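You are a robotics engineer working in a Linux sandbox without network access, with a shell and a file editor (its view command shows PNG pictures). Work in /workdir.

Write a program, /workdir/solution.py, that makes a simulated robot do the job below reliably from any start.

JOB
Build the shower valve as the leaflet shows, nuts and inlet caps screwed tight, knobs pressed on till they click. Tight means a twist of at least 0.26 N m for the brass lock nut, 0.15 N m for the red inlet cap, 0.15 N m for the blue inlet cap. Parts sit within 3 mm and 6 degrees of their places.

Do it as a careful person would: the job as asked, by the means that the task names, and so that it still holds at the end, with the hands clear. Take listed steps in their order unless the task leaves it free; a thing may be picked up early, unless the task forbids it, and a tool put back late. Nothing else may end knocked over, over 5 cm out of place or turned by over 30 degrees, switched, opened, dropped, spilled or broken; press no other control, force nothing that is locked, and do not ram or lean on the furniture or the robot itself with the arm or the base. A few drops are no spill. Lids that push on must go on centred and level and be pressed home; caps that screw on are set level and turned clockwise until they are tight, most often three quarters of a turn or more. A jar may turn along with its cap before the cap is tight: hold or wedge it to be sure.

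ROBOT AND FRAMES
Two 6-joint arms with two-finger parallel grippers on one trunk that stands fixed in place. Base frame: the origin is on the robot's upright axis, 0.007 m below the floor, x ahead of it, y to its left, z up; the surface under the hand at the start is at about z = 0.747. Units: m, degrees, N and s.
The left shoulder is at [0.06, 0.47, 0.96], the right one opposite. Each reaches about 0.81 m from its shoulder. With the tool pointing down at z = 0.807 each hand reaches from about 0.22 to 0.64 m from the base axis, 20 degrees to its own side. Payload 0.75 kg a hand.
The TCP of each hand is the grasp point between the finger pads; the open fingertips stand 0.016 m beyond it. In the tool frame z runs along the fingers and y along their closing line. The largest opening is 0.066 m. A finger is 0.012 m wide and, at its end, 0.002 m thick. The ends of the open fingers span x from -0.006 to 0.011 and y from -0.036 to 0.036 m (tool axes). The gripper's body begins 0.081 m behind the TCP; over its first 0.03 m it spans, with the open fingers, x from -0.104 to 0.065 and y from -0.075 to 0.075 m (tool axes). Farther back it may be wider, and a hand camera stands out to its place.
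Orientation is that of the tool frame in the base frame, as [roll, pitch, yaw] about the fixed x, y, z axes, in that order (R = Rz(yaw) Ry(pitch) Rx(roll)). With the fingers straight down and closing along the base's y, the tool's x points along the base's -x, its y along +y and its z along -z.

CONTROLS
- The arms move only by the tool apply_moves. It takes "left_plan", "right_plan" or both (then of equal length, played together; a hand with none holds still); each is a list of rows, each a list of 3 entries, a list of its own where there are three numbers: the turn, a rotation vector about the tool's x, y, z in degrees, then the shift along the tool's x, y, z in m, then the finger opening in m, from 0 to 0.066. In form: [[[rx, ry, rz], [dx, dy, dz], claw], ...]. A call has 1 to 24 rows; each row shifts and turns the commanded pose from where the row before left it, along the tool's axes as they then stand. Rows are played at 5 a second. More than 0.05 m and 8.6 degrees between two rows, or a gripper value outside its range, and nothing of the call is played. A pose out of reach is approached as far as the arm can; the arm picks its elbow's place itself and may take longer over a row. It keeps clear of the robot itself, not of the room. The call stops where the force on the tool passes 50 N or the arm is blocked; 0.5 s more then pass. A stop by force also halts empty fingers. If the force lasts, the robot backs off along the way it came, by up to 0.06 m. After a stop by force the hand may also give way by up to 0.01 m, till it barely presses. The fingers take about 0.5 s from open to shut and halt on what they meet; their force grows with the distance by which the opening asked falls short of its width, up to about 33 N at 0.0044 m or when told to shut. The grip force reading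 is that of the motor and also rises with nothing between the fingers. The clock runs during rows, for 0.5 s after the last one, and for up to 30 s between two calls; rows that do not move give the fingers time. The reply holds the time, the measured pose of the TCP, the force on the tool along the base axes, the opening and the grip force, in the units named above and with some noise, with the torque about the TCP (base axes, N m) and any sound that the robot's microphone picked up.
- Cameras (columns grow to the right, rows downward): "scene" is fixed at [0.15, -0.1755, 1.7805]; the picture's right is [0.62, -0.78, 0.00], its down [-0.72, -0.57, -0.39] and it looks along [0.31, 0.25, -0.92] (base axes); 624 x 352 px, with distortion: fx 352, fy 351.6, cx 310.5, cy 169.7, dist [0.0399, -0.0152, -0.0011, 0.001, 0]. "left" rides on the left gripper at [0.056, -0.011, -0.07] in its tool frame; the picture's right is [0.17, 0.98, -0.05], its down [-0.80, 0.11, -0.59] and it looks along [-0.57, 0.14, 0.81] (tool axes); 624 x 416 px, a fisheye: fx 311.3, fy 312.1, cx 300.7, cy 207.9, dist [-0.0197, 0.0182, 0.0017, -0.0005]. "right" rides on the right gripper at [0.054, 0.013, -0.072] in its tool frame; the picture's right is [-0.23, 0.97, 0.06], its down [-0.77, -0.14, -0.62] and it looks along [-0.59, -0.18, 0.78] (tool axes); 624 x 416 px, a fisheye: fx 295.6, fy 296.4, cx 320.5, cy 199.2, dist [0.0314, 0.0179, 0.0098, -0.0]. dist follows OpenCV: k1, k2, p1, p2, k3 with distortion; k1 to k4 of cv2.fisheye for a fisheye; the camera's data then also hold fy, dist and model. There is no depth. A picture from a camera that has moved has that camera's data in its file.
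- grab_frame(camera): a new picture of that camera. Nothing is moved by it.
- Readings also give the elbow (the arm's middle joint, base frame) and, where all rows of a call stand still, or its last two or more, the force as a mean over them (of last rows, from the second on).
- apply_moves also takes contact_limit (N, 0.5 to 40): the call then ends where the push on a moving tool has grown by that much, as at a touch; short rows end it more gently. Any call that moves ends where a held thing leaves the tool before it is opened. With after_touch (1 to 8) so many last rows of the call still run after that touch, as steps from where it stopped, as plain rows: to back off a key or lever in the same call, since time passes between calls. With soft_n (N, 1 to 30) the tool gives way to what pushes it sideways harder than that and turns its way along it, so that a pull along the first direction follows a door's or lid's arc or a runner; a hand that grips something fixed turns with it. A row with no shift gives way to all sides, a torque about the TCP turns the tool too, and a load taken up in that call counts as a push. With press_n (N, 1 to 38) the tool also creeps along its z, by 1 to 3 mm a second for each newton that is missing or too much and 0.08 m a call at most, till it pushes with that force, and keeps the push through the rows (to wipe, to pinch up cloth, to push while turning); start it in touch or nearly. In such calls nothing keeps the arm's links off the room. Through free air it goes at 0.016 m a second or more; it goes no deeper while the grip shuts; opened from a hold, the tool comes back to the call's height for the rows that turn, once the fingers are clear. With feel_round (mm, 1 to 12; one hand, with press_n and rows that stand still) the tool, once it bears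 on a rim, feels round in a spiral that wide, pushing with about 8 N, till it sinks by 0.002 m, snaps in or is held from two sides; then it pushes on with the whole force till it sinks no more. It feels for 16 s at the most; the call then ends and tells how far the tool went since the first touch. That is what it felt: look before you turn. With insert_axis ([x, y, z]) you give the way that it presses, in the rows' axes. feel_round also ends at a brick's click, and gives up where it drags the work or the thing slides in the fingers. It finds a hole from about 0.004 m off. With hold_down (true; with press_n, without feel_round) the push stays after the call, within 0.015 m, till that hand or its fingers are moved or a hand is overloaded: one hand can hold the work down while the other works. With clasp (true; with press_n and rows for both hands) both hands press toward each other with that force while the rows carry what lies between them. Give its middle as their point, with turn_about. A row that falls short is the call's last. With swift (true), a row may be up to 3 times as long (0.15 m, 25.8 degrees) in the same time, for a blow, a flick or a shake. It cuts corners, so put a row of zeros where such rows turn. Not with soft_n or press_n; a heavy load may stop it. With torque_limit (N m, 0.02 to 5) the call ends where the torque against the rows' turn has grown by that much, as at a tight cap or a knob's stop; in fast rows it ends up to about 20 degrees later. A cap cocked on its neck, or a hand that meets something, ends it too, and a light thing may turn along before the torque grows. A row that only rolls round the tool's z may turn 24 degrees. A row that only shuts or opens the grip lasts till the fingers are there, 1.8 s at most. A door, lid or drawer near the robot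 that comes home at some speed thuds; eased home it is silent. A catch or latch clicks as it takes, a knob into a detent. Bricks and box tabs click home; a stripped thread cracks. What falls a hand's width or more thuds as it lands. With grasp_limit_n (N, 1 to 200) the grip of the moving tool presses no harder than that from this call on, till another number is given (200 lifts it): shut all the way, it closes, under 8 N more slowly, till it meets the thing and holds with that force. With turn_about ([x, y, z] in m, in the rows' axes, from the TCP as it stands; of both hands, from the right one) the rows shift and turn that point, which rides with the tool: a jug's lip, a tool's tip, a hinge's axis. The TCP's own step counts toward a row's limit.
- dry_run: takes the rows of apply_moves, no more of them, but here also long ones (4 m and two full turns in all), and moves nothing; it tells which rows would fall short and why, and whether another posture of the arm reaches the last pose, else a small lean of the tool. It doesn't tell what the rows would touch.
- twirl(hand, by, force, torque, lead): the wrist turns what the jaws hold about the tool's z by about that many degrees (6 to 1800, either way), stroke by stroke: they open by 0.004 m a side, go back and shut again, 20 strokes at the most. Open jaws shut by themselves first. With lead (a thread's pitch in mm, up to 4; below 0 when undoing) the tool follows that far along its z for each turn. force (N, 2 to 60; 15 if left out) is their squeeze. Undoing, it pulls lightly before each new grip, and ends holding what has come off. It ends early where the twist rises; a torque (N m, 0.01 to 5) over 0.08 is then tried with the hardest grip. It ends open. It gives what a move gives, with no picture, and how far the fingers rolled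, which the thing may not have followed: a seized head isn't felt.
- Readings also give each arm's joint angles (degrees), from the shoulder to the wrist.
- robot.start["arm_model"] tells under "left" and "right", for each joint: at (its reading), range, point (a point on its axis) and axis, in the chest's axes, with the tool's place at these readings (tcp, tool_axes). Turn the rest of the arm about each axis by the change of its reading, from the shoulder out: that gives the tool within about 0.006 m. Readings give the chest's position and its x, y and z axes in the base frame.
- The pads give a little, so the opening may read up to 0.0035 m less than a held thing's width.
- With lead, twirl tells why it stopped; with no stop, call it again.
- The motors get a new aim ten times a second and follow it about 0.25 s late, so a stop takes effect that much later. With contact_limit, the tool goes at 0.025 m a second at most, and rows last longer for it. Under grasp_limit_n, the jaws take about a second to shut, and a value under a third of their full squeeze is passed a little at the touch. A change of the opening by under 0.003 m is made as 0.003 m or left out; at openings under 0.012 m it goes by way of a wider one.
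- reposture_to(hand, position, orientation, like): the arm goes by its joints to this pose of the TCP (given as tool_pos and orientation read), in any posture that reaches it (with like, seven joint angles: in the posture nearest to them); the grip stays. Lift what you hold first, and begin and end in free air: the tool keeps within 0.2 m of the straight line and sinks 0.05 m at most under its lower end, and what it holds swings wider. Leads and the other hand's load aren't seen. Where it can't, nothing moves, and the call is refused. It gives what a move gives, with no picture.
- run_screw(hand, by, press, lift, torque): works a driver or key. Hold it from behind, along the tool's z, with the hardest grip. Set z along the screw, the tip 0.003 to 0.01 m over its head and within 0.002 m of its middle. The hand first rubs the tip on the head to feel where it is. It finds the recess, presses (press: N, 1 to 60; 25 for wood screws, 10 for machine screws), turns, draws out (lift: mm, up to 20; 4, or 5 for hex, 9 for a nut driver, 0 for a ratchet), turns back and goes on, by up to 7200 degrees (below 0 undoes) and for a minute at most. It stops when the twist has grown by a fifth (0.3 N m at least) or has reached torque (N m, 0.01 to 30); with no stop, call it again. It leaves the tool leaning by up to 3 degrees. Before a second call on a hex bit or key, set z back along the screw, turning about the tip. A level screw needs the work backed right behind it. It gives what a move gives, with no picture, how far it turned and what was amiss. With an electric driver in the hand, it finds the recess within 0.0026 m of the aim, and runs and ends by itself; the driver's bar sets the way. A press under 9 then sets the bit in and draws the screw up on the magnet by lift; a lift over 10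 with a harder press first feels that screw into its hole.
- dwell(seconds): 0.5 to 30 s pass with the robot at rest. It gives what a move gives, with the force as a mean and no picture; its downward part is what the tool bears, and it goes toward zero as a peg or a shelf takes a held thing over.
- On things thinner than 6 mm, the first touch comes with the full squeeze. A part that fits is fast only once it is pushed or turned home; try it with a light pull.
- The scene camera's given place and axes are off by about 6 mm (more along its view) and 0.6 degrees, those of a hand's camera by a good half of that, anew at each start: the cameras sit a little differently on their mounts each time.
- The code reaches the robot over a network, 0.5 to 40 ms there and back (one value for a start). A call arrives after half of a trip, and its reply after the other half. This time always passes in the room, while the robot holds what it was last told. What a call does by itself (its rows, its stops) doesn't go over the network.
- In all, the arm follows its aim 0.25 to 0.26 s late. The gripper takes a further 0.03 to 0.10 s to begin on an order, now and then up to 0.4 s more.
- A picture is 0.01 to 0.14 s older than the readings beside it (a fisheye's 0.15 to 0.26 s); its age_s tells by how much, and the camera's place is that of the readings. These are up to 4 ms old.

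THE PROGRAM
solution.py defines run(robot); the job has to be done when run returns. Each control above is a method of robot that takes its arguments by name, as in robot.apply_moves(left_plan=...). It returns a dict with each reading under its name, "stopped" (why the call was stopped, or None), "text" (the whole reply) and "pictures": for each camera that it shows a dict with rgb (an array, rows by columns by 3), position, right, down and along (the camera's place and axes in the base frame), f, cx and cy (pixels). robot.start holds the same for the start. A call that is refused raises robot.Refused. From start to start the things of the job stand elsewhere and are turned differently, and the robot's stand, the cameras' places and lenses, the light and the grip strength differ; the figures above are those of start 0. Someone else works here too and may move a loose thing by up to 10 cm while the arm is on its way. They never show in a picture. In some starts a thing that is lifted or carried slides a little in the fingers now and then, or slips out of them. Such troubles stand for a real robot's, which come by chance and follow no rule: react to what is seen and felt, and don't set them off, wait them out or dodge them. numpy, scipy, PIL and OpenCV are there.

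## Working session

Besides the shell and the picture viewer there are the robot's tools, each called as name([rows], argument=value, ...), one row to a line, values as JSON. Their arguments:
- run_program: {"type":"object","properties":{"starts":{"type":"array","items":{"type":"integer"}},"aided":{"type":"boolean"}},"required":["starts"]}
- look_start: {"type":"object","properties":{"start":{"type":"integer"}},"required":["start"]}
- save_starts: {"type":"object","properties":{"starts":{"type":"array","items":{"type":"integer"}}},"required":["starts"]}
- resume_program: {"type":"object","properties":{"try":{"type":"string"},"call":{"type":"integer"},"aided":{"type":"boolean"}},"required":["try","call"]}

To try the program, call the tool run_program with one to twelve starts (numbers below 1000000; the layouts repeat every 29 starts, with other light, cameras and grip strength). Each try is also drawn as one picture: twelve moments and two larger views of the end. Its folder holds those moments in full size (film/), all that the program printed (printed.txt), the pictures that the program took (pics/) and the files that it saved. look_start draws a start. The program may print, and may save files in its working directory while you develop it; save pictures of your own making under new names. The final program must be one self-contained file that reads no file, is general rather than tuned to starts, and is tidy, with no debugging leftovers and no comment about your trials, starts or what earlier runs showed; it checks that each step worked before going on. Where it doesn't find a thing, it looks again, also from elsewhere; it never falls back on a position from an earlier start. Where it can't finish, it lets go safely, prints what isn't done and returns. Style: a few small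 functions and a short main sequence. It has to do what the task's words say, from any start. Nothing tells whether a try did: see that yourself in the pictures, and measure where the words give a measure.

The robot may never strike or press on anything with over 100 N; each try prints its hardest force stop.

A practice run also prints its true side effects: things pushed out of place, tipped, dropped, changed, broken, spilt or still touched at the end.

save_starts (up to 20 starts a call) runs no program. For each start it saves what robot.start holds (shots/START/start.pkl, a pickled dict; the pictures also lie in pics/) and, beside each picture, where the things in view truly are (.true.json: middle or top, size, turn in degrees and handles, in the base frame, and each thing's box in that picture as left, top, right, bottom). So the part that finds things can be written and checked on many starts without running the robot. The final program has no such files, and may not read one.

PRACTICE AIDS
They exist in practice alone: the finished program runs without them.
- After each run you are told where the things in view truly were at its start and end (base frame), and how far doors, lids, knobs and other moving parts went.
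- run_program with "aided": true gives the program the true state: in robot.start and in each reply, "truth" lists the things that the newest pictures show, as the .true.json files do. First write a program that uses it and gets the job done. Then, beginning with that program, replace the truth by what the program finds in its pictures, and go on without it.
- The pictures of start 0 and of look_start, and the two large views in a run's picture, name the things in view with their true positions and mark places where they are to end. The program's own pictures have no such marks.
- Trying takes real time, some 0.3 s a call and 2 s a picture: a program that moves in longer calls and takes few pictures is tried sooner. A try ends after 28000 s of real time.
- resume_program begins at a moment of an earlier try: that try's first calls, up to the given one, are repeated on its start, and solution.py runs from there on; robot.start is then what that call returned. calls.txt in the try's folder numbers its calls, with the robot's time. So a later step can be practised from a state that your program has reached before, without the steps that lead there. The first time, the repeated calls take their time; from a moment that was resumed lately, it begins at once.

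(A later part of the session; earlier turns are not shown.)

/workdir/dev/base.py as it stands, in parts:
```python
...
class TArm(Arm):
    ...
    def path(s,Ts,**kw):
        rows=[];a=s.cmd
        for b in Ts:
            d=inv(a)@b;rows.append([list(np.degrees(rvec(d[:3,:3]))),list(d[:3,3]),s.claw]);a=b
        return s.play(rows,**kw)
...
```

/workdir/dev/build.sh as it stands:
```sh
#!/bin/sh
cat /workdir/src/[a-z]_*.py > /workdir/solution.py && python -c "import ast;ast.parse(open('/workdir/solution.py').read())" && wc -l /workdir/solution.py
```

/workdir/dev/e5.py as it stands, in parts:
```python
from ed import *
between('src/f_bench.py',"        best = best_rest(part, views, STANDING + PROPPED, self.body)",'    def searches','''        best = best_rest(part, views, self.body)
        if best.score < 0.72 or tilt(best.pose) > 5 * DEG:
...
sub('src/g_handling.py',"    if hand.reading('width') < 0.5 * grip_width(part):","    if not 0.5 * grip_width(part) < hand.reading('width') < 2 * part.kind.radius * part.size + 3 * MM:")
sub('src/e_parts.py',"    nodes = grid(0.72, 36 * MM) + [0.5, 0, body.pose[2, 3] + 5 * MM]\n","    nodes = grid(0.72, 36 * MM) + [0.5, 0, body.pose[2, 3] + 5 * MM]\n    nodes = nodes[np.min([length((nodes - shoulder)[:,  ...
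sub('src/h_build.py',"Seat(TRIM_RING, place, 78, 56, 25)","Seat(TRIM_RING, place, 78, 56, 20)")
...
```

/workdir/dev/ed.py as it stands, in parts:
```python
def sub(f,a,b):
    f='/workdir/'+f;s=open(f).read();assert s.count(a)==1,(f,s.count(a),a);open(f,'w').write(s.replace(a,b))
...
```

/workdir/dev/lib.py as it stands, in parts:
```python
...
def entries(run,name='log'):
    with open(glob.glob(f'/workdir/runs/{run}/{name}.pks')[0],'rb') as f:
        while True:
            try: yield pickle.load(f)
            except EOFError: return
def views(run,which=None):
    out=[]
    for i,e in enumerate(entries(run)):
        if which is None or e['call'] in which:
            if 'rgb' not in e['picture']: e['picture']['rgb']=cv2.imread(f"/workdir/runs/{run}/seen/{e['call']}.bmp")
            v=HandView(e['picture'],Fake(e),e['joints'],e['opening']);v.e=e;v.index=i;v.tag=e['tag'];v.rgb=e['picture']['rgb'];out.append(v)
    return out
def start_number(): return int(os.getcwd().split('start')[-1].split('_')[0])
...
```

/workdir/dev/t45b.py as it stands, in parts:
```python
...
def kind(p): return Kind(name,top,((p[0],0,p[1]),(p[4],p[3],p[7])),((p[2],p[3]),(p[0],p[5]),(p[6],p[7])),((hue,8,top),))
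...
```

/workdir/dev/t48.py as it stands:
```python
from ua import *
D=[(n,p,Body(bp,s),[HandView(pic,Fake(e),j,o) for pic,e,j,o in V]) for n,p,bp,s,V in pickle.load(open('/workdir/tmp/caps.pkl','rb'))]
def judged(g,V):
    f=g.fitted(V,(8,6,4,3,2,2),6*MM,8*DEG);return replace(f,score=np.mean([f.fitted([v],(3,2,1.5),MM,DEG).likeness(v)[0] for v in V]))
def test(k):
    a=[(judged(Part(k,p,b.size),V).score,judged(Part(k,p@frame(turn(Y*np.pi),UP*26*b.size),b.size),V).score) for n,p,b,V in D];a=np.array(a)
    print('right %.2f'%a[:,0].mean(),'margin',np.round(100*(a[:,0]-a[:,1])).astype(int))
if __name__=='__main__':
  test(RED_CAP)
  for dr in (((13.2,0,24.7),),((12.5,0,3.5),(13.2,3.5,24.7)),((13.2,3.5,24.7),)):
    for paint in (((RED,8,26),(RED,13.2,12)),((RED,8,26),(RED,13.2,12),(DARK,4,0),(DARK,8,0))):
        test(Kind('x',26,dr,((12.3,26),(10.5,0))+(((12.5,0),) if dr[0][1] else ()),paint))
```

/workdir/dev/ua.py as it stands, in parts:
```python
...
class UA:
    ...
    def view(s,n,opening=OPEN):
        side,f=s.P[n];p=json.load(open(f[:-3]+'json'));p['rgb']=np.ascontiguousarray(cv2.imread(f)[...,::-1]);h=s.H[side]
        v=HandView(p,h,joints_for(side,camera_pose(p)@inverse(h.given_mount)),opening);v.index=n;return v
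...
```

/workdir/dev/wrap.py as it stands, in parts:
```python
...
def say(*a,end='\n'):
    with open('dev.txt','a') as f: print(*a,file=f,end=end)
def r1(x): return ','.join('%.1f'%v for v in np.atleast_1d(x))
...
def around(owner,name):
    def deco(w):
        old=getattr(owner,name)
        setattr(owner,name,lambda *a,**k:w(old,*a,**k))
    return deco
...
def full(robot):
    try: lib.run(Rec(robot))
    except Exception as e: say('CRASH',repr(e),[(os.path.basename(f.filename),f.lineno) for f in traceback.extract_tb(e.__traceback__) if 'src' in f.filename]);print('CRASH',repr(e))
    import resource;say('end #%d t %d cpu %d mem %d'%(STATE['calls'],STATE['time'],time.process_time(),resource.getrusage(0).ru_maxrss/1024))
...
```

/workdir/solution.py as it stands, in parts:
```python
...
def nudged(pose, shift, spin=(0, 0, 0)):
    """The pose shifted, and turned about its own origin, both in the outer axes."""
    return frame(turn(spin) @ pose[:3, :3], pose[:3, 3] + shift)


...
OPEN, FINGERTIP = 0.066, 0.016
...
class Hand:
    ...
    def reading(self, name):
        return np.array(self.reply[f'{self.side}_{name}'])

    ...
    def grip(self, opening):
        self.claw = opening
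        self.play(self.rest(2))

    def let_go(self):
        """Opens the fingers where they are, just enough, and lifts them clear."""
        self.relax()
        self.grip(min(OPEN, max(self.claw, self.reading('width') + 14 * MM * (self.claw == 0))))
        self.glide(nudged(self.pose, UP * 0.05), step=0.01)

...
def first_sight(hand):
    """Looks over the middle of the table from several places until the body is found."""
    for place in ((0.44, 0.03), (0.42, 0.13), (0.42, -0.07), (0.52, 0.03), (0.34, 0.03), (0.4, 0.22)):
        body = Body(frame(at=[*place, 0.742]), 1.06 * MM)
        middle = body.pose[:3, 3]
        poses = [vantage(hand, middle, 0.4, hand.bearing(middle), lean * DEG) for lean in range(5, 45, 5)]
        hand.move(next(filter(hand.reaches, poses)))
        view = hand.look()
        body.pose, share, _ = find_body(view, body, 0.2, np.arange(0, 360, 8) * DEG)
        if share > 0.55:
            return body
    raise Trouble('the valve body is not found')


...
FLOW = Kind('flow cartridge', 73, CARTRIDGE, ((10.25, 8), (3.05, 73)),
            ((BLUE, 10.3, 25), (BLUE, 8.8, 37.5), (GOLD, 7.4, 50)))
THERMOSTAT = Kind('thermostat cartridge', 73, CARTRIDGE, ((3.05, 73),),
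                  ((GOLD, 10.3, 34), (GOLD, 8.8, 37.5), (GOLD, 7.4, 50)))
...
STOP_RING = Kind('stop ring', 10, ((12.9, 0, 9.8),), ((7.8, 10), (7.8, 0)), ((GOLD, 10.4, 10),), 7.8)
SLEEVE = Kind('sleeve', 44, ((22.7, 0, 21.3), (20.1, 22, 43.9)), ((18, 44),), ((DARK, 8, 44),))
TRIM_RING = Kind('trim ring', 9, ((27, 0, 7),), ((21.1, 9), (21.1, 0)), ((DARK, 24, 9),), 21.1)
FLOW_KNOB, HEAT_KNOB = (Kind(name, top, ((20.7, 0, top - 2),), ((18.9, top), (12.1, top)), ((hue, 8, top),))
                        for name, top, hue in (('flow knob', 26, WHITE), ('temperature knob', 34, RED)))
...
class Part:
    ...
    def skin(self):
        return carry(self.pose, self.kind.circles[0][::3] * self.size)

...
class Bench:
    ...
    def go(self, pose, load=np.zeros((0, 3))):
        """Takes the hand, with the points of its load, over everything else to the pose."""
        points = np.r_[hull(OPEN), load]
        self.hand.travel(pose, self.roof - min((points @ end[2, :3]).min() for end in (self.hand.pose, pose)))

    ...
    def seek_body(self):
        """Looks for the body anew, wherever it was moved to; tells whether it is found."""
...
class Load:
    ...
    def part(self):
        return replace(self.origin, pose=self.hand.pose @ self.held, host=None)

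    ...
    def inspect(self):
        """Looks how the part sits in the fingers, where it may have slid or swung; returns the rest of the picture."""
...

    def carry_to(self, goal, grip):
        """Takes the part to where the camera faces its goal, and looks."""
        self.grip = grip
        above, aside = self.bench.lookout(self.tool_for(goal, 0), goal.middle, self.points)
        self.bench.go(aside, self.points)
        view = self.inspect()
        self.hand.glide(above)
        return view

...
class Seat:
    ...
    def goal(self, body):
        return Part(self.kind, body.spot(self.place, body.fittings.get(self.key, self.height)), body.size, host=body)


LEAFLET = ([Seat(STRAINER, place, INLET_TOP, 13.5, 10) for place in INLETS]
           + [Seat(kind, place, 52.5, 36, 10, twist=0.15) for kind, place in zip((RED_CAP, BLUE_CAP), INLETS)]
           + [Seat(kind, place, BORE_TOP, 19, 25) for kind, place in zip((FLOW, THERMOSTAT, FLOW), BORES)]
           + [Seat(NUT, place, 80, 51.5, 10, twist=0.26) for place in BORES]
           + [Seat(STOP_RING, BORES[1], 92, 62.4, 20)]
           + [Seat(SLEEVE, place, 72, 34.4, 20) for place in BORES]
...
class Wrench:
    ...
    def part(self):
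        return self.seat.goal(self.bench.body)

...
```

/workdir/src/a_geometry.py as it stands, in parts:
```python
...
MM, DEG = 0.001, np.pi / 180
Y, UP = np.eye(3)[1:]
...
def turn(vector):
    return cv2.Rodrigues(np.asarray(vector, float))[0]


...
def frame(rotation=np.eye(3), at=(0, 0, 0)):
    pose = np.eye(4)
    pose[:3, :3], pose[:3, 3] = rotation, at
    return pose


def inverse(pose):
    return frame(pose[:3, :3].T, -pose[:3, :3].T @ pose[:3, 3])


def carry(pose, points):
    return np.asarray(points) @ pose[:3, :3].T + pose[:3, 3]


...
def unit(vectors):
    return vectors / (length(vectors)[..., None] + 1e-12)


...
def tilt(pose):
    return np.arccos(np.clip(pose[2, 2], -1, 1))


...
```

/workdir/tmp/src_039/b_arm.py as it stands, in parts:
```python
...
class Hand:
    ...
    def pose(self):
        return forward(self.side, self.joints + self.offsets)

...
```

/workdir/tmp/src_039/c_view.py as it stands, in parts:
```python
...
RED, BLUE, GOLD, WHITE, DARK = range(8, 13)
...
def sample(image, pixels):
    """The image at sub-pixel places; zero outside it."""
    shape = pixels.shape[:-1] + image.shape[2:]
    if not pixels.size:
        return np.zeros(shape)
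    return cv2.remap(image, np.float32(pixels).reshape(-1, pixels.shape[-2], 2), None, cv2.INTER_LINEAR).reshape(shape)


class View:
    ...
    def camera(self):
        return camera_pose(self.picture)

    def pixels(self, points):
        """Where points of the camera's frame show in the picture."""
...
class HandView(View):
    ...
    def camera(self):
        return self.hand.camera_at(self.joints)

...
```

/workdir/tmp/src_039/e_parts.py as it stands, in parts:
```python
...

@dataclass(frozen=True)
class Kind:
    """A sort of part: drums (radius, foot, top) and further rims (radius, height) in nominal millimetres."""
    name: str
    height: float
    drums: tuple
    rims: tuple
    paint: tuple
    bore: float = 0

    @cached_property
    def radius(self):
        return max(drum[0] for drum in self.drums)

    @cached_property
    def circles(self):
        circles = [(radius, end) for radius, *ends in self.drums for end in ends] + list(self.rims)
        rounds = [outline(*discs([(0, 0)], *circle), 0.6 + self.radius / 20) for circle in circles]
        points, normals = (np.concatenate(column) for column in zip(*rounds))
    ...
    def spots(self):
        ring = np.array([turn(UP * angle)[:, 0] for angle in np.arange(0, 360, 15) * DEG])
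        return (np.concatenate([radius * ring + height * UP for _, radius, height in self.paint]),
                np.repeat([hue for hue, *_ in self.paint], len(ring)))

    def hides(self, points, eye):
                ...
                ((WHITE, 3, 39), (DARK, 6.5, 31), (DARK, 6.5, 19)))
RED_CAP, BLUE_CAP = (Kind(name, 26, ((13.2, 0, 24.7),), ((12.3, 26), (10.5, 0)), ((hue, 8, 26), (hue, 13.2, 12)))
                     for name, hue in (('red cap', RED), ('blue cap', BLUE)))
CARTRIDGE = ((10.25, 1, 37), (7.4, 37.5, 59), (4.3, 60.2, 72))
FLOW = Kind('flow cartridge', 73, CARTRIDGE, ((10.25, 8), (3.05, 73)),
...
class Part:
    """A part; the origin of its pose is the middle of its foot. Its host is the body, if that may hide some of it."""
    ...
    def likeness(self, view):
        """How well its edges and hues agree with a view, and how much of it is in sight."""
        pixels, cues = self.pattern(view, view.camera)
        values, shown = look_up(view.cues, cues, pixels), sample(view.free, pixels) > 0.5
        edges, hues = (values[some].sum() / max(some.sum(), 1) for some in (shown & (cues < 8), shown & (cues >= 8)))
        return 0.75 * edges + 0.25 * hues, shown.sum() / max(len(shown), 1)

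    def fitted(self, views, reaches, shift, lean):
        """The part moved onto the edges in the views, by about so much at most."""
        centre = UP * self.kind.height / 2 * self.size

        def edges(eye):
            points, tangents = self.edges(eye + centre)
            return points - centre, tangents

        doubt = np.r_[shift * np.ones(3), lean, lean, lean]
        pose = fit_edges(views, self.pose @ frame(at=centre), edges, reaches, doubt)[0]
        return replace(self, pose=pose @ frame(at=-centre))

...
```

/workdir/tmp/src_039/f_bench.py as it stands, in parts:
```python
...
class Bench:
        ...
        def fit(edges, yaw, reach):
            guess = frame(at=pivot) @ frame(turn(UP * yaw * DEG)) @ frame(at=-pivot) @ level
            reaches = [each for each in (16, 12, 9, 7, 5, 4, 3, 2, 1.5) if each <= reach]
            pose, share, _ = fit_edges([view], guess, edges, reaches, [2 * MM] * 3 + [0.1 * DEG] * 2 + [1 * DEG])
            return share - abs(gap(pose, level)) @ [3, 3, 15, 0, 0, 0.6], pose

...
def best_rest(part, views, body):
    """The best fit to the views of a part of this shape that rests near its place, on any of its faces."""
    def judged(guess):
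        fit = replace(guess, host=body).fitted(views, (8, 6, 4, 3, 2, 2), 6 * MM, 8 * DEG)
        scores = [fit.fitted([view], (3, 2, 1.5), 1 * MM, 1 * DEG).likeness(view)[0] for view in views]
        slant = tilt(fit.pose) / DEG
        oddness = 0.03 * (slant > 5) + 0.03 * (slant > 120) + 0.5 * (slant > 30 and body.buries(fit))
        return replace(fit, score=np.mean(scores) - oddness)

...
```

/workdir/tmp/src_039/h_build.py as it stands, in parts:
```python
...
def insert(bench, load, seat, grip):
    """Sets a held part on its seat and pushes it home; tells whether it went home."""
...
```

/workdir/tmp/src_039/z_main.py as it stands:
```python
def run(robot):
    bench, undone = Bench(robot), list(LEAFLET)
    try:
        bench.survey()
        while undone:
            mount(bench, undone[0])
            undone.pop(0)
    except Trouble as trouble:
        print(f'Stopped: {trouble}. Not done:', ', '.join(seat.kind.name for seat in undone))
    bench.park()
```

```bash
cd /workdir && python - <<'E'
import sys;sys.path.insert(0,'dev')
from ed import *
f='src/e_parts.py'
sub(f,'''@dataclass(frozen=True)
class Kind:
    """A sort of part: drums (radius, foot, top) and further rims (radius, height) in nominal millimetres."""
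''','''RING = np.array([turn(UP * angle * DEG)[:, 0] for angle in range(0, 360, 15)])


@dataclass(frozen=True)
class Kind:
    """A sort of part, in nominal millimetres.

    It has drums (radius, foot, top), further rims (radius, height) and rings of paint (hue, radius, height);
    a bore goes right through it, a mouth is open at its foot only.
    """
''')
sub(f,'''    bore: float = 0
''','''    bore: float = 0
    mouth: float = 0
''')
sub(f,'''        ring = np.array([turn(UP * angle)[:, 0] for angle in np.arange(0, 360, 15) * DEG])
        return (np.concatenate([radius * ring + height * UP for _, radius, height in self.paint]),
                np.repeat([hue for hue, *_ in self.paint], len(ring)))
''','''        return (np.concatenate([radius * RING + height * UP for _, radius, height in self.paint]),
                np.repeat([hue for hue, *_ in self.paint], len(RING)))
''')
sub(f,'''RED_CAP, BLUE_CAP = (Kind(name, 26, ((13.2, 0, 24.7),), ((12.3, 26), (10.5, 0)), ((hue, 8, 26), (hue, 13.2, 12)))
                     for name, hue in (('red cap', RED), ('blue cap', BLUE)))
''','''RED_CAP, BLUE_CAP = (Kind(name, 26, ((13.2, 0, 24.7),), ((12.3, 26), (10.5, 0)), ((hue, 8, 26), (hue, 13.2, 12)),
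                          mouth=10.5) for name, hue in (('red cap', RED), ('blue cap', BLUE)))
''')
sub(f,'''    def fitted(self, views, reaches, shift, lean):
''','''    def shows_other_end(self, view):
        """Whether the end that faces the camera looks like the other one: only a mouth is darker than its brim."""
        facing = unit(view.camera[:3, 3] - self.middle) @ self.pose[:3, 2]
        if not self.kind.mouth or abs(facing) < 0.35:
            return False
        rings = np.multiply.outer([0.3, 0.6, 1.07], self.kind.mouth * RING) + UP * self.kind.height * (facing > 0)
        light = sample(view.image, view.pixels(carry(inverse(view.camera) @ self.pose, rings * self.size))).max(2) + 5
        return (np.percentile(light[:2], 20) < 0.86 * np.percentile(light[2], 20)) == (facing > 0)

    def fitted(self, views, reaches, shift, lean):
''')
sub('src/f_bench.py','''        scores = [fit.fitted([view], (3, 2, 1.5), 1 * MM, 1 * DEG).likeness(view)[0] for view in views]
''','''        singles = [fit.fitted([view], (3, 2, 1.5), 1 * MM, 1 * DEG) for view in views]
        scores = [one.likeness(view)[0] - 0.25 * one.shows_other_end(view) for one, view in zip(singles, views)]
''')
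E
cd dev && cat > t49.py <<'E'
from t48 import *
o=[]
for n,p,b,V in D:
    for flip in (0,1):
        q=best_rest(Part(RED_CAP,p@frame(turn(Y*np.pi),UP*26*b.size) if flip else p,b.size),V,b);o.append('%d/%.2f'%(round(q.pose[:3,2]@p[:3,2]),q.score))
print(*o)
R=[]
for run in sorted(glob.glob('/workdir/runs/03[347]_*')):
    run=os.path.basename(run)
    for f in entries(run,'fits'):
        q=f['fit']
        if f['who']=='examine' and 'cap' in q.kind.name and tilt(q.pose)<0.4 and q.score>0.6:
            v=views(run,[f['call']])[0];q=replace(q,host=None,kind=RED_CAP).fitted([v],(3,2,1.5),MM,DEG)
            rings=np.multiply.outer([0.3,0.6,1.07],10.5*RING)+UP*26
            l=sample(v.image,v.pixels(carry(inverse(v.camera)@q.pose,rings*q.size))).max(2)+5;R.append(np.percentile(l[:2],20)/np.percentile(l[2],20))
print(len(R),np.sort(R)[:6],max(R))
E
python t49.py; cd ..; grep -h "slipped" runs/03[3479]_*/printed.txt | sort | uniq -c;  grep -l "slipped" runs/03[3479]_*/printed.txt | tr '\n' ' '
```

```text
1/0.84 1/0.84 1/0.81 1/0.81 1/0.82 1/0.82 1/0.82 1/0.82 1/0.82 1/0.82 1/0.82 1/0.82 1/0.89 1/0.89 1/0.85 1/0.85 1/0.81 1/0.81 1/0.82 1/0.82 1/0.82 1/0.82 1/0.76 1/0.76 1/0.76 1/0.76 1/0.75 1/0.75 1/0.85 1/0.85 1/0.82 1/0.82 1/0.85 1/0.85 1/0.79 1/0.79
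73 [1.   1.   1.   1.   1.   1.01] 1.2304708
      1 Trying again: the blue cap has slipped out of the fingers.
      1 Trying again: the flow knob has slipped out of the fingers.
      5 Trying again: the lock nut has slipped out of the fingers.
      2 Trying again: the stop ring has slipped out of the fingers.
      1 Trying again: the temperature knob has slipped out of the fingers.
runs/033_start30/printed.txt runs/034_start53/printed.txt runs/037_start45/printed.txt runs/037_start46/printed.txt runs/037_start62/printed.txt runs/037_start72/printed.txt runs/039_start104/printed.txt 
```

```bash
cd /workdir/dev && cat > t50.py <<'E'
from lib import *
for run in ('033_start30','034_start53','037_start45','037_start46','037_start62','037_start72'):
    M=list(entries(run,'moves'));got={}
    for (c0,n0,k0,r0),(c,n,k,r) in zip(M,M[1:]):
        for s in ('left','right'):
            if s+'_plan' in k and k[s+'_plan'][-1][2]==0 and (s+'_plan' in k0 and k0[s+'_plan'][-1][2]>0): got[s]=(c,np.array(r[s+'_tool_pos']),r['time'])
            if r0[s+'_width']>0.005 and r[s+'_width']<0.004 and s in got and got[s][0]<c:
                print(run,c,'w',r0[s+'_width'],'calls after grip',c-got[s][0],'moved',(np.array(r0[s+'_tool_pos'])-got[s][1])/MM,(np.array(r[s+'_tool_pos'])-got[s][1])/MM,str(r0.get('stopped'))[:30],str(r.get('stopped'))[:30],r0.get('heard'),r.get('heard'))
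E
python t50.py | cut -c1-230; cd ..; for r in 033_start30 034_start53 037_start45 037_start46 037_start62 037_start72; do echo $r; grep -A7 "slipped" runs/$r/dev.txt | grep "slipped\|exam" | cut -c1-90; done
```

```text
033_start30 426 w 0.0261 calls after grip 4 moved [ 1.7 -1.6 29.3] [  22.7 -141.3   94.9] None stopped in row 13 (left hand): None thud
034_start53 2588 w 0.015 calls after grip 1 moved [0. 0. 0.] [  2.2 -12.2  80. ] stopped in row 1 (right hand): None None None
034_start53 3200 w 0.0355 calls after grip 8 moved [-9.5 -2.1 10.4] [-1.5 -4.5 32.1] None stopped in row 7 (left hand):  None None
037_start45 1203 w 0.0326 calls after grip 1 moved [0. 0. 0.] [-1.4 -1.2 29.4] None stopped in row 6 (left hand):  None None
037_start46 799 w 0.0324 calls after grip 1 moved [0. 0. 0.] [ 1.7  1.2 29.6] None stopped in row 6 (left hand):  None None
037_start46 1109 w 0.0324 calls after grip 1 moved [0. 0. 0.] [ 1.4  0.7 29.2] None stopped in row 6 (left hand):  None None
037_start62 1897 w 0.04 calls after grip 4 moved [-0.4  0.3 36.7] [  5.5  16.8 126.6] None stopped in row 8 (right hand): None thud
037_start72 1864 w 0.0449 calls after grip 4 moved [ 0.7 -0.4 38.7] [  0.4  -0.3 113.1] None stopped in row 5 (right hand): None None
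033_start30
!! Trying again: the blue cap has slipped out of the fingers.
  exam #445 17.8,20.3,-108.2 t 33.5 s 0.21 at 486.7,144.9 low -5.6
034_start53
!! Trying again: the stop ring has slipped out of the fingers.
  exam #2607 13.5,4.4,-90.0 t 73.8 s 0.49 at 454.7,50.9 low 4.1
  exam #2625 -4.4,16.3,17.2 t 82.9 s 0.39 at 593.1,45.5 low 9.8
  exam #2636 23.6,-6.2,-3.0 t 77.4 s 0.49 at 561.9,133.1 low 1.2
!! Trying again: the stop ring has slipped out of the fingers.
  exam #3228 -0.0,-22.2,-99.5 t 87.9 s 0.70 at 509.2,101.0 low 9.4
  exam #3248 15.9,-7.3,0.2 t 83.0 s 0.45 at 525.1,93.7 low 9.2
037_start45
!! Trying again: the lock nut has slipped out of the fingers.
  exam #1215 -1.5,0.3,-29.0 t 2.4 s 0.74 at 312.5,475.0 low 6.5
037_start46
!! Trying again: the lock nut has slipped out of the fingers.
  exam #811 0.2,-2.5,-31.3 t 1.2 s 0.94 at 404.7,218.9 low 6.0
!! Trying again: the lock nut has slipped out of the fingers.
  exam #1128 0.0,0.8,-27.9 t 1.1 s 0.85 at 300.5,243.0 low 9.1
037_start62
!! Trying again: the flow knob has slipped out of the fingers.
  exam #1909 -4.4,-18.3,-125.1 t 4.9 s 0.81 at 379.0,-318.2 low 7.8
037_start72
!! Trying again: the temperature knob has slipped out of the fingers.
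  exam #1876 1.8,-1.3,-113.4 t 2.2 s 0.85 at 454.7,-307.9 low 8.8
```

```bash
cd /workdir && for r in 037_start45 037_start46; do grep -B5 -A6 "slipped" runs/$r/dev.txt | cut -c1-150; echo; done; cd dev; python - <<'E'
from lib import *
for run,c0 in (('037_start45',1203),('037_start46',799),('037_start46',1109)):
    for c,n,k,r in entries(run,'moves'):
        if c0-3<=c<=c0: print(c,len(k.get('left_plan',[])),r['left_tool_pos'],r['left_wrist_force'],r['left_width'],r['left_grip_force'],r['stopped'])
E
```

```text
9 lock nut #1191 t 1656 cpu 85
  exam #1194 -0.2,0.3,-0.6 t 1.1 s 0.74 at 315.6,476.9 low 6.6
  leg left cost 0.5 lean 0 yaws 0 0 dist 0.26 0.56  cpu 0.9
  appr #1197 -0.2,-0.0,0.4 t 1.7 s 0.84 w 66.0
   !#1203 stopped in row 6 (left hand): the held thing left the tool; the commanded pose is now the measured one 
!! Trying again: the lock nut has slipped out of the fingers.
  seek #1212 -0.7,0.4,0.2,0.0 0.85 
  exam #1215 -1.5,0.3,-29.0 t 2.4 s 0.74 at 312.5,475.0 low 6.5
  leg left cost 0.6 lean 0 yaws -40 0 dist 0.25 0.56  cpu 1.0
  appr #1218 0.1,-0.2,-0.3 t 1.9 s 0.89 w 66.0
  insp #1226 -0.0,-0.3,0.4 t 2.0 s 0.87 w 32.4
  insp #1229 -0.1,0.2,0.1 t 1.3 s 0.84 w 32.4

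7 lock nut #788 t 1310 cpu 84
  exam #791 -0.2,0.1,-0.6 t 0.8 s 0.93 at 402.9,220.0 low 7.2
  leg left cost 0.5 lean 8 yaws 0 0 dist 0.42 0.59  cpu 0.8
  appr #794 -0.1,0.3,0.6 t 1.2 s 0.89 w 65.5
   !#799 stopped in row 6 (left hand): the held thing left the tool; the commanded pose is now the measured one 
!! Trying again: the lock nut has slipped out of the fingers.
  seek #808 0.2,-0.4,0.1,-0.0 0.80 
  exam #811 0.2,-2.5,-31.3 t 1.2 s 0.94 at 404.7,218.9 low 6.0
  leg left cost 0.4 lean 8 yaws 0 0 dist 0.43 0.59  cpu 0.8
  appr #814 -0.2,0.1,1.6 t 1.3 s 0.90 w 66.0
  insp #822 0.1,0.2,0.5 t 1.8 s 0.83 w 32.4
  insp #825 -0.1,0.3,0.2 t 0.3 s 0.81 w 32.4
--
  spot #1090 1 [('lock n', 0.87)]
  exam #1100 -0.3,0.2,1.0 t 1.0 s 0.86 at 298.7,241.6 low 8.9
  leg left cost 0.1 lean 0 yaws 0 0 dist 0.33 0.56  cpu 0.1
  appr #1103 0.3,-0.2,-1.0 t 1.5 s 0.95 w 66.0
   !#1109 stopped in row 6 (left hand): the held thing left the tool; the commanded pose is now the measured one 
!! Trying again: the lock nut has slipped out of the fingers.
  seek #1118 -0.1,-0.2,0.0,-0.1 0.85 
  exam #1128 0.0,0.8,-27.9 t 1.1 s 0.85 at 300.5,243.0 low 9.1
  leg left cost 0.1 lean 0 yaws 0 0 dist 0.33 0.56  cpu 0.1
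  appr #1131 -0.0,-0.1,-1.3 t 1.5 s 0.92 w 65.8
  insp #1139 0.1,0.4,0.6 t 1.2 s 0.86 w 32.4
  insp #1142 -0.0,-0.1,-0.1 t 1.0 s 0.85 w 32.4

1200 2 [0.3235, 0.4699, 0.7672] [1.1, -0.2, 1.5] 0.045 0.1 None
1201 2 [0.3233, 0.4713, 0.7672] [0.2, -0.9, 1.7] 0.045 0.0 None
1202 2 [0.3233, 0.4714, 0.7672] [0.3, -0.7, 0.9] 0.0326 32.7 None
1203 6 [0.3219, 0.4702, 0.7966] [-0.4, -0.9, -0.6] 0.0 25.6 stopped in row 6 (left hand): the held thing left the tool; the commanded pose is now the measured one
796 7 [0.4007, 0.219, 0.7617] [-2.4, 1.4, 1.3] 0.0446 0.1 None
797 2 [0.4033, 0.2174, 0.763] [-2.3, 1.3, 1.4] 0.0446 0.0 None
798 2 [0.4039, 0.217, 0.7632] [-1.1, 1.4, 2.2] 0.0324 32.2 None
799 6 [0.4056, 0.2182, 0.7928] [0.2, 1.3, 0.5] 0.0 25.6 stopped in row 6 (left hand): the held thing left the tool; the commanded pose is now the measured one
1106 7 [0.2988, 0.2387, 0.7613] [-1.7, 0.6, 2.4] 0.0451 0.1 None
1107 2 [0.2997, 0.2383, 0.7615] [-2.9, 2.8, -0.2] 0.0451 0.1 None
1108 2 [0.2997, 0.2389, 0.7619] [-2.1, 1.9, 1.0] 0.0324 31.7 None
1109 6 [0.3011, 0.2396, 0.7911] [-0.3, 0.9, -0.4] 0.0 25.1 stopped in row 6 (left hand): the held thing left the tool; the commanded pose is now the measured one
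```

```bash
cd /workdir && ls runs/039_start100/film && python -c "
import cv2,glob
for f in sorted(glob.glob('/workdir/runs/039_start100/film/*'))[-3:]: print(f,cv2.imread(f).shape if f.endswith(('png','jpg')) else '')"; cat > dev/fin.py <<'E'
"""last hand picture of each try"""
import cv2,glob,sys,os,numpy as np
T=[]
for run in sorted(glob.glob(f'/workdir/runs/{sys.argv[1]}_start*')):
    F=sorted(glob.glob(f'{run}/pics/*.png'),key=lambda f:int(os.path.basename(f).split('_')[0]))
    im=cv2.imread(F[-1]);t=cv2.resize(im[:330,60:564],None,fx=0.62,fy=0.62,interpolation=cv2.INTER_AREA);t=np.uint8(255*(t/255)**0.8)
    cv2.putText(t,run.split('start')[1],(2,14),0,0.55,(0,255,0),2);T.append(t)
while len(T)%4:T.append(T[0]*0)
cv2.imwrite('/workdir/tmp/a.png',np.vstack([np.hstack(T[i:i+4]) for i in range(0,len(T),4)]))
E
python dev/fin.py 039
```

```text
00_0s.png
01_57s.png
02_155s.png
03_270s.png
04_419s.png
05_644s.png
06_980s.png
07_1209s.png
08_1487s.png
09_1833s.png
10_2500s.png
11_2825s.png
/workdir/runs/039_start100/film/09_1833s.png (400, 640, 3)
/workdir/runs/039_start100/film/10_2500s.png (400, 640, 3)
/workdir/runs/039_start100/film/11_2825s.png (400, 640, 3)
```

View /workdir/tmp/a.png

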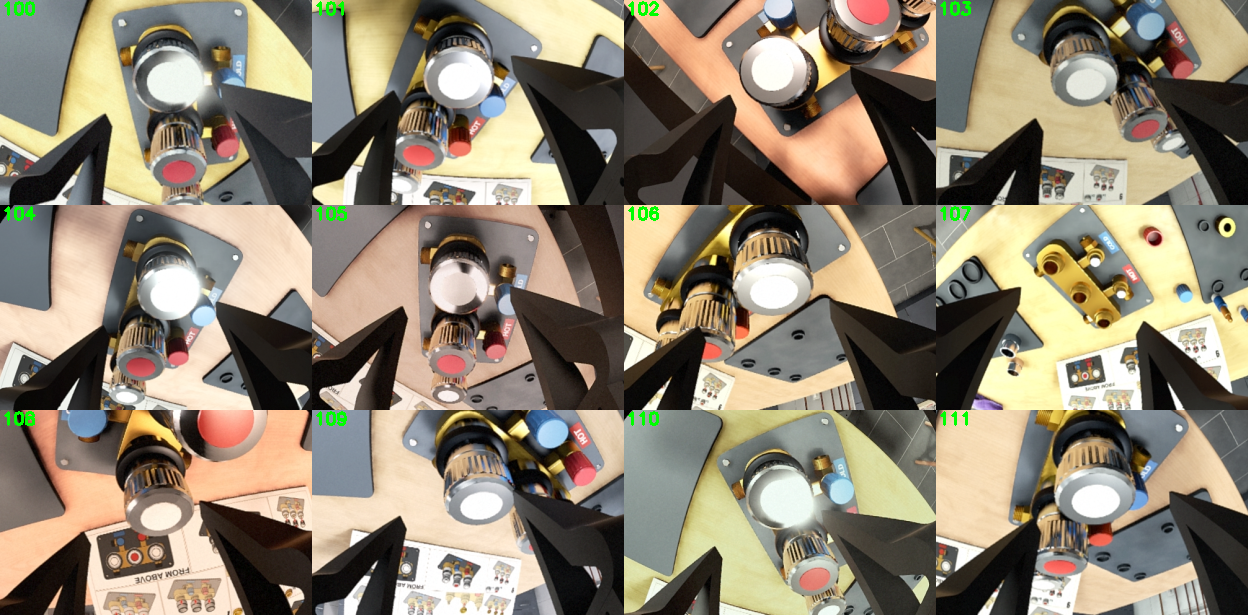

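```bash
cd /workdir && cat > dev/leaf.py <<'E'
import cv2,glob,sys,os,numpy as np
sift=cv2.SIFT_create();up=lambda f:cv2.resize(cv2.imread(f),None,fx=3,fy=3,interpolation=cv2.INTER_CUBIC)
last=lambda r:sorted(glob.glob(r+'/film/*'))[-1]
ref=up(last('/workdir/runs/039_start107'))
q=np.float32([[355,6],[496,87],[435,189],[315,95]])*3
H=cv2.getPerspectiveTransform(q,np.float32([[0,0],[520,0],[520,380],[0,380]]));ref=cv2.warpPerspective(ref,H,(520,380))
k0,d0=sift.detectAndCompute(ref,None);T=[]
for run in sorted(glob.glob(f'/workdir/runs/{sys.argv[1]}_start*')):
    im=up(last(run));k,d=sift.detectAndCompute(im,None)
    m=[a for a,b in cv2.BFMatcher().knnMatch(d0,d,k=2) if a.distance<0.85*b.distance]
    h,_=cv2.findHomography(np.float32([k[a.trainIdx].pt for a in m]),np.float32([k0[a.queryIdx].pt for a in m]),cv2.RANSAC,5)
    t=cv2.warpPerspective(im,h,(520,380));g=lambda x:cv2.GaussianBlur(np.float32(x).mean(2),(0,0),3).ravel()
    print(run.split('start')[1],'%.2f'%np.corrcoef(g(t),g(ref))[0,1],end='; ')
    T.append(cv2.resize(t,None,fx=0.58,fy=0.58,interpolation=cv2.INTER_AREA))
T=T[:12]
cv2.imwrite('/workdir/tmp/a.png',np.vstack([np.hstack(T[i:i+4]) for i in range(0,len(T),4)]))
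E
python dev/leaf.py '03[347]'; echo; python dev/leaf.py 039
```

```text
30 0.53; 32 0.85; 34 0.80; 35 0.68; 36 0.88; 37 0.86; 38 0.81; 41 0.63; 43 0.81; 50 0.23; 52 0.85; 54 0.83; 31 0.75; 33 0.76; 40 0.73; 44 0.81; 53 0.55; 56 0.88; 57 0.76; 59 0.62; 65 0.86; 78 0.82; 79 0.53; 83 0.76; 42 0.85; 45 0.82; 46 0.89; 47 0.75; 48 0.90; 51 0.31; 55 0.88; 62 0.60; 72 0.87; 73 0.65; 82 0.72; 85 0.72; 
100 0.88; 101 0.83; 102 0.88; 103 0.90; 104 0.77; 105 0.60; 106 0.79; 107 1.00; 108 0.71; 109 0.65; 110 0.63; 111 0.52; 
```

View /workdir/tmp/a.png

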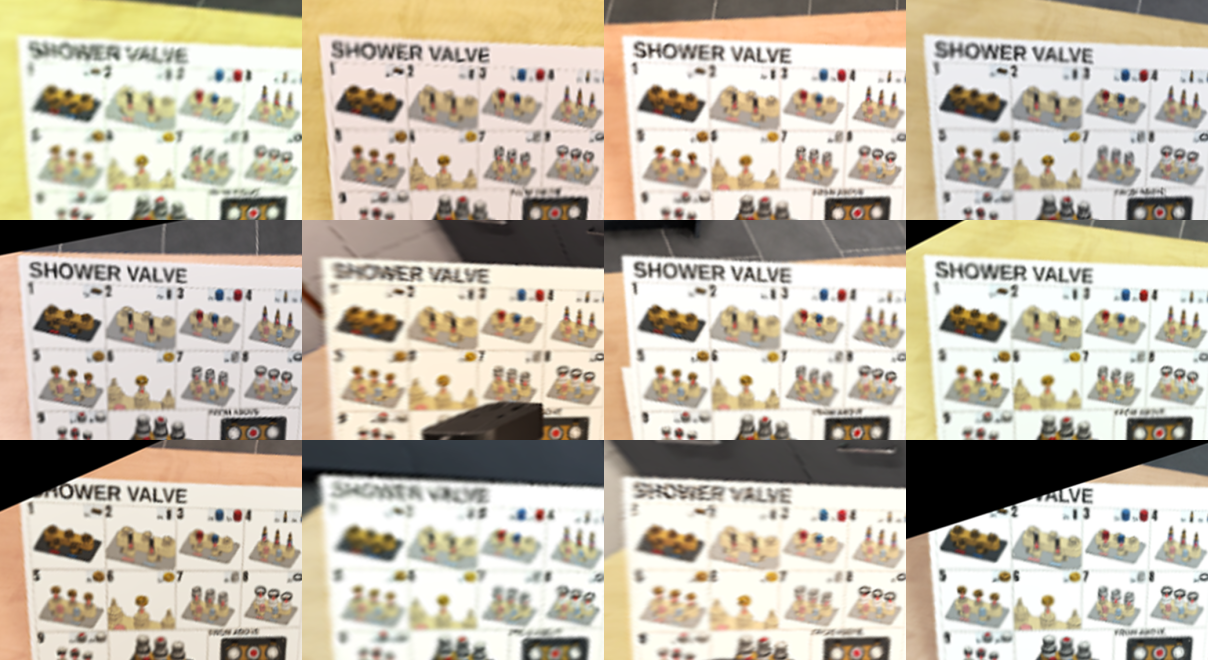

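```bash
cd /workdir && sh dev/build.sh && cp solution.py tmp/solution_040.py && cat > dev/drop.py <<'E'
import sys
sys.path.insert(0,'/workdir/dev')
import wrap,lib
from lib import *
from wrap import around,say,r1
class Skip(Exception): pass
rng=np.random.default_rng(start_number());TODO={'drop':False,'n':0};LOST=[]
@around(Load,'carry_to')
def _(old,l,goal,grip):
    if TODO['drop']:
        TODO['drop']=False;f=rng.uniform(0,0.5);h=l.hand;p=nudged(h.pose,f*(goal.middle-l.part.middle)*[1,1,0])
        p=nudged(p,UP*(l.bench.roof-l.part.skin[:,2].min()));l.bench.go(p,l.points)
        say('DROP #%d'%STATE['calls'],l.origin.kind.name,'at',r1(l.part.middle/MM));h.grip(min(OPEN,float(h.reading('width'))+0.006));h.grip(0);l.inspect()
    return old(l,goal,grip)
def told(*a):
    say('!!',*a);TODO['n']+=1+2*('is found' in a[0] or 'reached' in a[0])
    if TODO['n']>=4 and 'Stopped' not in a[0]: raise Skip
lib.print=told
@around(lib,'mount')
def _(old,B,seat):
    if seat.place in LOST and seat.kind in (STOP_RING,FLOW_KNOB,HEAT_KNOB,TRIM_RING): return
    TODO.update(drop=True,n=0)
    try: old(B,seat)
    except Skip:
        say('SKIPPED',seat.kind.name);print('skipped',LEAFLET.index(seat),seat.kind.name);B.hand.let_go();B.seek_body()
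        if seat.kind in (FLOW,THERMOSTAT,SLEEVE): LOST.append(seat.place)
def run(robot):
    wrap.full(robot)
E
cp dev/drop.py solution.py
```

```text
1607 /workdir/solution.py
```

run_program(starts=[290,300,293,303], aided=true)

```text
start 290: the program ran to its end; ended at 5629 s after 3108 calls; force stops 0; side effects: none; picture: runs/041_start290/film.png
truly, at the start (base frame, m): shower valve body middle [0.425, 0.056, 0.775], turned -16.0 degrees; flow cartridge middle [0.682, 0.405, 0.784], turned -157.0 degrees; chrome sleeve middle [0.416, -0.236, 0.778], turned 49.0 degrees; trim ring middle [0.358, -0.177, 0.76], turned -148.0 degrees; thermostat cartridge middle [0.635, 0.36, 0.792], turned -172.0 degrees; chrome sleeve middle [0.642, -0.321, 0.769], turned 0.0 degrees; trim ring middle [0.314, -0.253, 0.76], turned -167.0 degrees; flow cartridge middle [0.657, 0.249, 0.784], turned -14.0 degrees; chrome sleeve middle [0.49, -0.384, 0.778], turned 104.0 degrees; trim ring middle [0.3, -0.323, 0.76], turned -73.0 degrees; temperature stop ring middle [0.417, 0.398, 0.761], turned -18.0 degrees; inlet strainer middle [0.465, 0.261, 0.775], turned 91.0 degrees; inlet strainer middle [0.486, 0.364, 0.775], turned 51.0 degrees; brass lock nut middle [0.441, 0.307, 0.763], turned 53.0 degrees; flow knob middle [0.47, -0.185, 0.769], turned 83.0 degrees; brass lock nut middle [0.4, 0.243, 0.763], turned -112.0 degrees
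truly, at the end (base frame, m): shower valve body middle [0.423, 0.05, 0.775], turned -21.0 degrees; flow cartridge middle [0.369, 0.09, 0.802], turned 155.0 degrees; chrome sleeve middle [0.49, 0.044, 0.803], turned -140.0 degrees; trim ring middle [0.358, -0.177, 0.76], turned -148.0 degrees; thermostat cartridge middle [0.43, 0.067, 0.802], turned -101.0 degrees; chrome sleeve middle [0.451, -0.054, 0.77], turned 70.0 degrees; trim ring middle [0.314, -0.253, 0.76], turned -167.0 degrees; flow cartridge middle [0.655, 0.147, 0.758], turned -29.0 degrees; chrome sleeve middle [0.49, -0.384, 0.778], turned 104.0 degrees; trim ring middle [0.3, -0.323, 0.76], turned -73.0 degrees; temperature stop ring middle [0.43, 0.067, 0.814], turned -43.0 degrees; inlet strainer middle [0.541, 0.358, 0.762], turned -115.0 degrees; brass lock nut middle [0.369, 0.09, 0.801], turned 96.0 degrees; flow knob middle [0.47, -0.185, 0.769], turned 83.0 degrees; brass lock nut middle [0.49, 0.044, 0.801], turned -16.0 degrees; temperature knob middle [0.551, -0.187, 0.772], turned -110.0 degrees
skipped 1 strainer
skipped 6 flow cartridge
skipped 11 sleeve
skipped 12 sleeve

start 300: the program ran to its end; ended at 6570 s after 3434 calls; force stops 0; side effects: none; picture: runs/041_start300/film.png
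truly, at the start (base frame, m): shower valve body middle [0.426, -0.038, 0.779], turned -119.0 degrees; flow cartridge middle [0.653, 0.304, 0.797], turned 60.0 degrees; chrome sleeve middle [0.518, -0.237, 0.781], turned -62.0 degrees; trim ring middle [0.352, -0.204, 0.762], turned -149.0 degrees; thermostat cartridge middle [0.639, 0.196, 0.797], turned 102.0 degrees; chrome sleeve middle [0.527, -0.391, 0.781], turned -133.0 degrees; trim ring middle [0.352, -0.302, 0.762], turned 70.0 degrees; flow cartridge middle [0.754, 0.183, 0.788], turned -83.0 degrees; chrome sleeve middle [0.51, -0.518, 0.772], turned -74.0 degrees; trim ring middle [0.319, -0.413, 0.762], turned 49.0 degrees; temperature stop ring middle [0.488, 0.208, 0.763], turned 176.0 degrees; inlet strainer middle [0.466, 0.313, 0.779], turned -2.0 degrees; inlet strainer middle [0.502, 0.108, 0.77], turned -163.0 degrees; brass lock nut middle [0.575, 0.333, 0.766], turned -110.0 degrees; flow knob middle [0.444, -0.221, 0.771], turned -9.0 degrees; brass lock nut middle [0.561, 0.258, 0.766], turned -10.0 degrees
truly, at the end (base frame, m): shower valve body middle [0.37, -0.047, 0.779], turned -101.0 degrees; flow cartridge middle [0.403, 0.019, 0.808], turned 53.0 degrees; chrome sleeve middle [0.403, 0.019, 0.808], turned -40.0 degrees; trim ring middle [0.403, 0.019, 0.812], turned 10.0 degrees; thermostat cartridge middle [0.39, -0.05, 0.808], turned 117.0 degrees; chrome sleeve middle [0.497, -0.262, 0.782], turned -123.0 degrees; trim ring middle [0.353, -0.303, 0.762], turned 70.0 degrees; flow cartridge middle [0.669, 0.075, 0.76], turned -5.0 degrees; chrome sleeve middle [0.465, -0.356, 0.782], turned -143.0 degrees; trim ring middle [0.32, -0.414, 0.762], turned 49.0 degrees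; temperature stop ring middle [0.39, -0.051, 0.82], turned -174.0 degrees; inlet strainer middle [0.47, 0.235, 0.764], turned -47.0 degrees; brass lock nut middle [0.403, 0.019, 0.807], turned -26.0 degrees; flow knob middle [0.514, -0.151, 0.771], turned -109.0 degrees; brass lock nut middle [0.39, -0.05, 0.807], turned 127.0 degrees; temperature knob middle [0.392, -0.383, 0.775], turned -71.0 degrees
skipped 0 strainer
skipped 2 red cap
skipped 6 flow cartridge
skipped 9 lock nut
skipped 12 sleeve
skipped 13 sleeve
skipped 17 flow knob

start 293: the program ran to its end; ended at 7682 s after 4661 calls; force stops 2, the hardest at 63 N; side effects: none; picture: runs/041_start293/film.png
truly, at the start (base frame, m): shower valve body middle [0.437, 0.067, 0.777], turned -156.0 degrees; flow cartridge middle [0.704, 0.404, 0.786], turned -179.0 degrees; chrome sleeve middle [0.429, -0.177, 0.78], turned -23.0 degrees; trim ring middle [0.328, -0.088, 0.763], turned -78.0 degrees; thermostat cartridge middle [0.555, 0.328, 0.794], turned 167.0 degrees; chrome sleeve middle [0.644, -0.155, 0.771], turned -13.0 degrees; trim ring middle [0.353, -0.175, 0.763], turned 172.0 degrees; flow cartridge middle [0.574, 0.311, 0.786], turned 137.0 degrees; chrome sleeve middle [0.541, -0.248, 0.78], turned 130.0 degrees; trim ring middle [0.368, -0.255, 0.763], turned -51.0 degrees; temperature stop ring middle [0.3, 0.353, 0.754], turned -5.0 degrees; inlet strainer middle [0.375, 0.521, 0.769], turned -58.0 degrees; inlet strainer middle [0.381, 0.401, 0.777], turned 7.0 degrees; brass lock nut middle [0.479, 0.507, 0.765], turned -117.0 degrees; flow knob middle [0.394, -0.103, 0.771], turned -20.0 degrees; brass lock nut middle [0.351, 0.276, 0.762], turned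 16.0 degrees
truly, at the end (base frame, m): shower valve body middle [0.41, 0.034, 0.777], turned -161.0 degrees; flow cartridge middle [0.355, -0.005, 0.804], turned -26.0 degrees; chrome sleeve middle [0.478, 0.039, 0.804], turned 28.0 degrees; trim ring middle [0.478, 0.04, 0.808], turned 142.0 degrees; thermostat cartridge middle [0.416, 0.017, 0.804], turned -70.0 degrees; chrome sleeve middle [0.355, -0.004, 0.804], turned -5.0 degrees; trim ring middle [0.411, 0.009, 0.823], turned 161.0 degrees; flow cartridge middle [0.478, 0.039, 0.804], turned -54.0 degrees; chrome sleeve middle [0.417, 0.017, 0.804], turned 125.0 degrees; trim ring middle [0.356, -0.003, 0.808], turned -87.0 degrees; temperature stop ring middle [0.35, 0.212, 0.754], turned -5.0 degrees; inlet strainer middle [0.32, 0.358, 0.755], turned -160.0 degrees; brass lock nut middle [0.355, -0.005, 0.803], turned -27.0 degrees; flow knob middle [0.478, 0.039, 0.84], turned -54.0 degrees; brass lock nut middle [0.478, 0.039, 0.803], turned -45.0 degrees; temperature knob middle [0.511, -0.12, 0.775], turned 115.0 degrees
skipped 0 strainer
skipped 10 stop ring
skipped 15 trim ring
skipped 18 temperature knob

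start 303: the program ran to its end; ended at 4569 s after 2927 calls; force stops 0; side effects: none; picture: runs/041_start303/film.png
truly, at the start (base frame, m): shower valve body middle [0.43, 0.037, 0.775], turned -135.0 degrees; flow cartridge middle [0.533, 0.339, 0.794], turned -91.0 degrees; chrome sleeve middle [0.545, -0.134, 0.778], turned 61.0 degrees; trim ring middle [0.368, -0.171, 0.759], turned 25.0 degrees; thermostat cartridge middle [0.661, 0.442, 0.785], turned -157.0 degrees; chrome sleeve middle [0.56, -0.231, 0.778], turned -127.0 degrees; trim ring middle [0.38, -0.266, 0.759], turned 6.0 degrees; flow cartridge middle [0.628, 0.372, 0.785], turned -97.0 degrees; chrome sleeve middle [0.622, -0.3, 0.778], turned 148.0 degrees; trim ring middle [0.408, -0.34, 0.759], turned -5.0 degrees; temperature stop ring middle [0.436, 0.226, 0.759], turned 52.0 degrees; inlet strainer middle [0.393, 0.429, 0.775], turned 116.0 degrees; inlet strainer middle [0.331, 0.267, 0.775], turned -91.0 degrees; brass lock nut middle [0.48, 0.412, 0.762], turned 7.0 degrees; flow knob middle [0.476, -0.269, 0.768], turned 139.0 degrees; brass lock nut middle [0.387, 0.314, 0.762], turned -117.0 degrees
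truly, at the end (base frame, m): shower valve body middle [0.43, 0.028, 0.775], turned -136.0 degrees; flow cartridge middle [0.392, -0.036, 0.805], turned -130.0 degrees; chrome sleeve middle [0.445, 0.014, 0.805], turned 68.0 degrees; trim ring middle [0.497, 0.063, 0.809], turned 5.0 degrees; thermostat cartridge middle [0.444, 0.014, 0.805], turned 2.0 degrees; chrome sleeve middle [0.497, 0.063, 0.805], turned -56.0 degrees; trim ring middle [0.446, 0.014, 0.809], turned 19.0 degrees; flow cartridge middle [0.496, 0.063, 0.805], turned -118.0 degrees; chrome sleeve middle [0.393, -0.036, 0.805], turned 175.0 degrees; trim ring middle [0.393, -0.035, 0.809], turned -19.0 degrees; temperature stop ring middle [0.444, 0.013, 0.818], turned 60.0 degrees; inlet strainer middle [0.421, 0.519, 0.751], turned 170.0 degrees; brass lock nut middle [0.496, 0.063, 0.804], turned -57.0 degrees; flow knob middle [0.496, 0.063, 0.845], turned 69.0 degrees; brass lock nut middle [0.444, 0.014, 0.804], turned 163.0 degrees; temperature knob middle [0.444, 0.014, 0.849], turned 81.0 degrees
skipped 0 strainer
```

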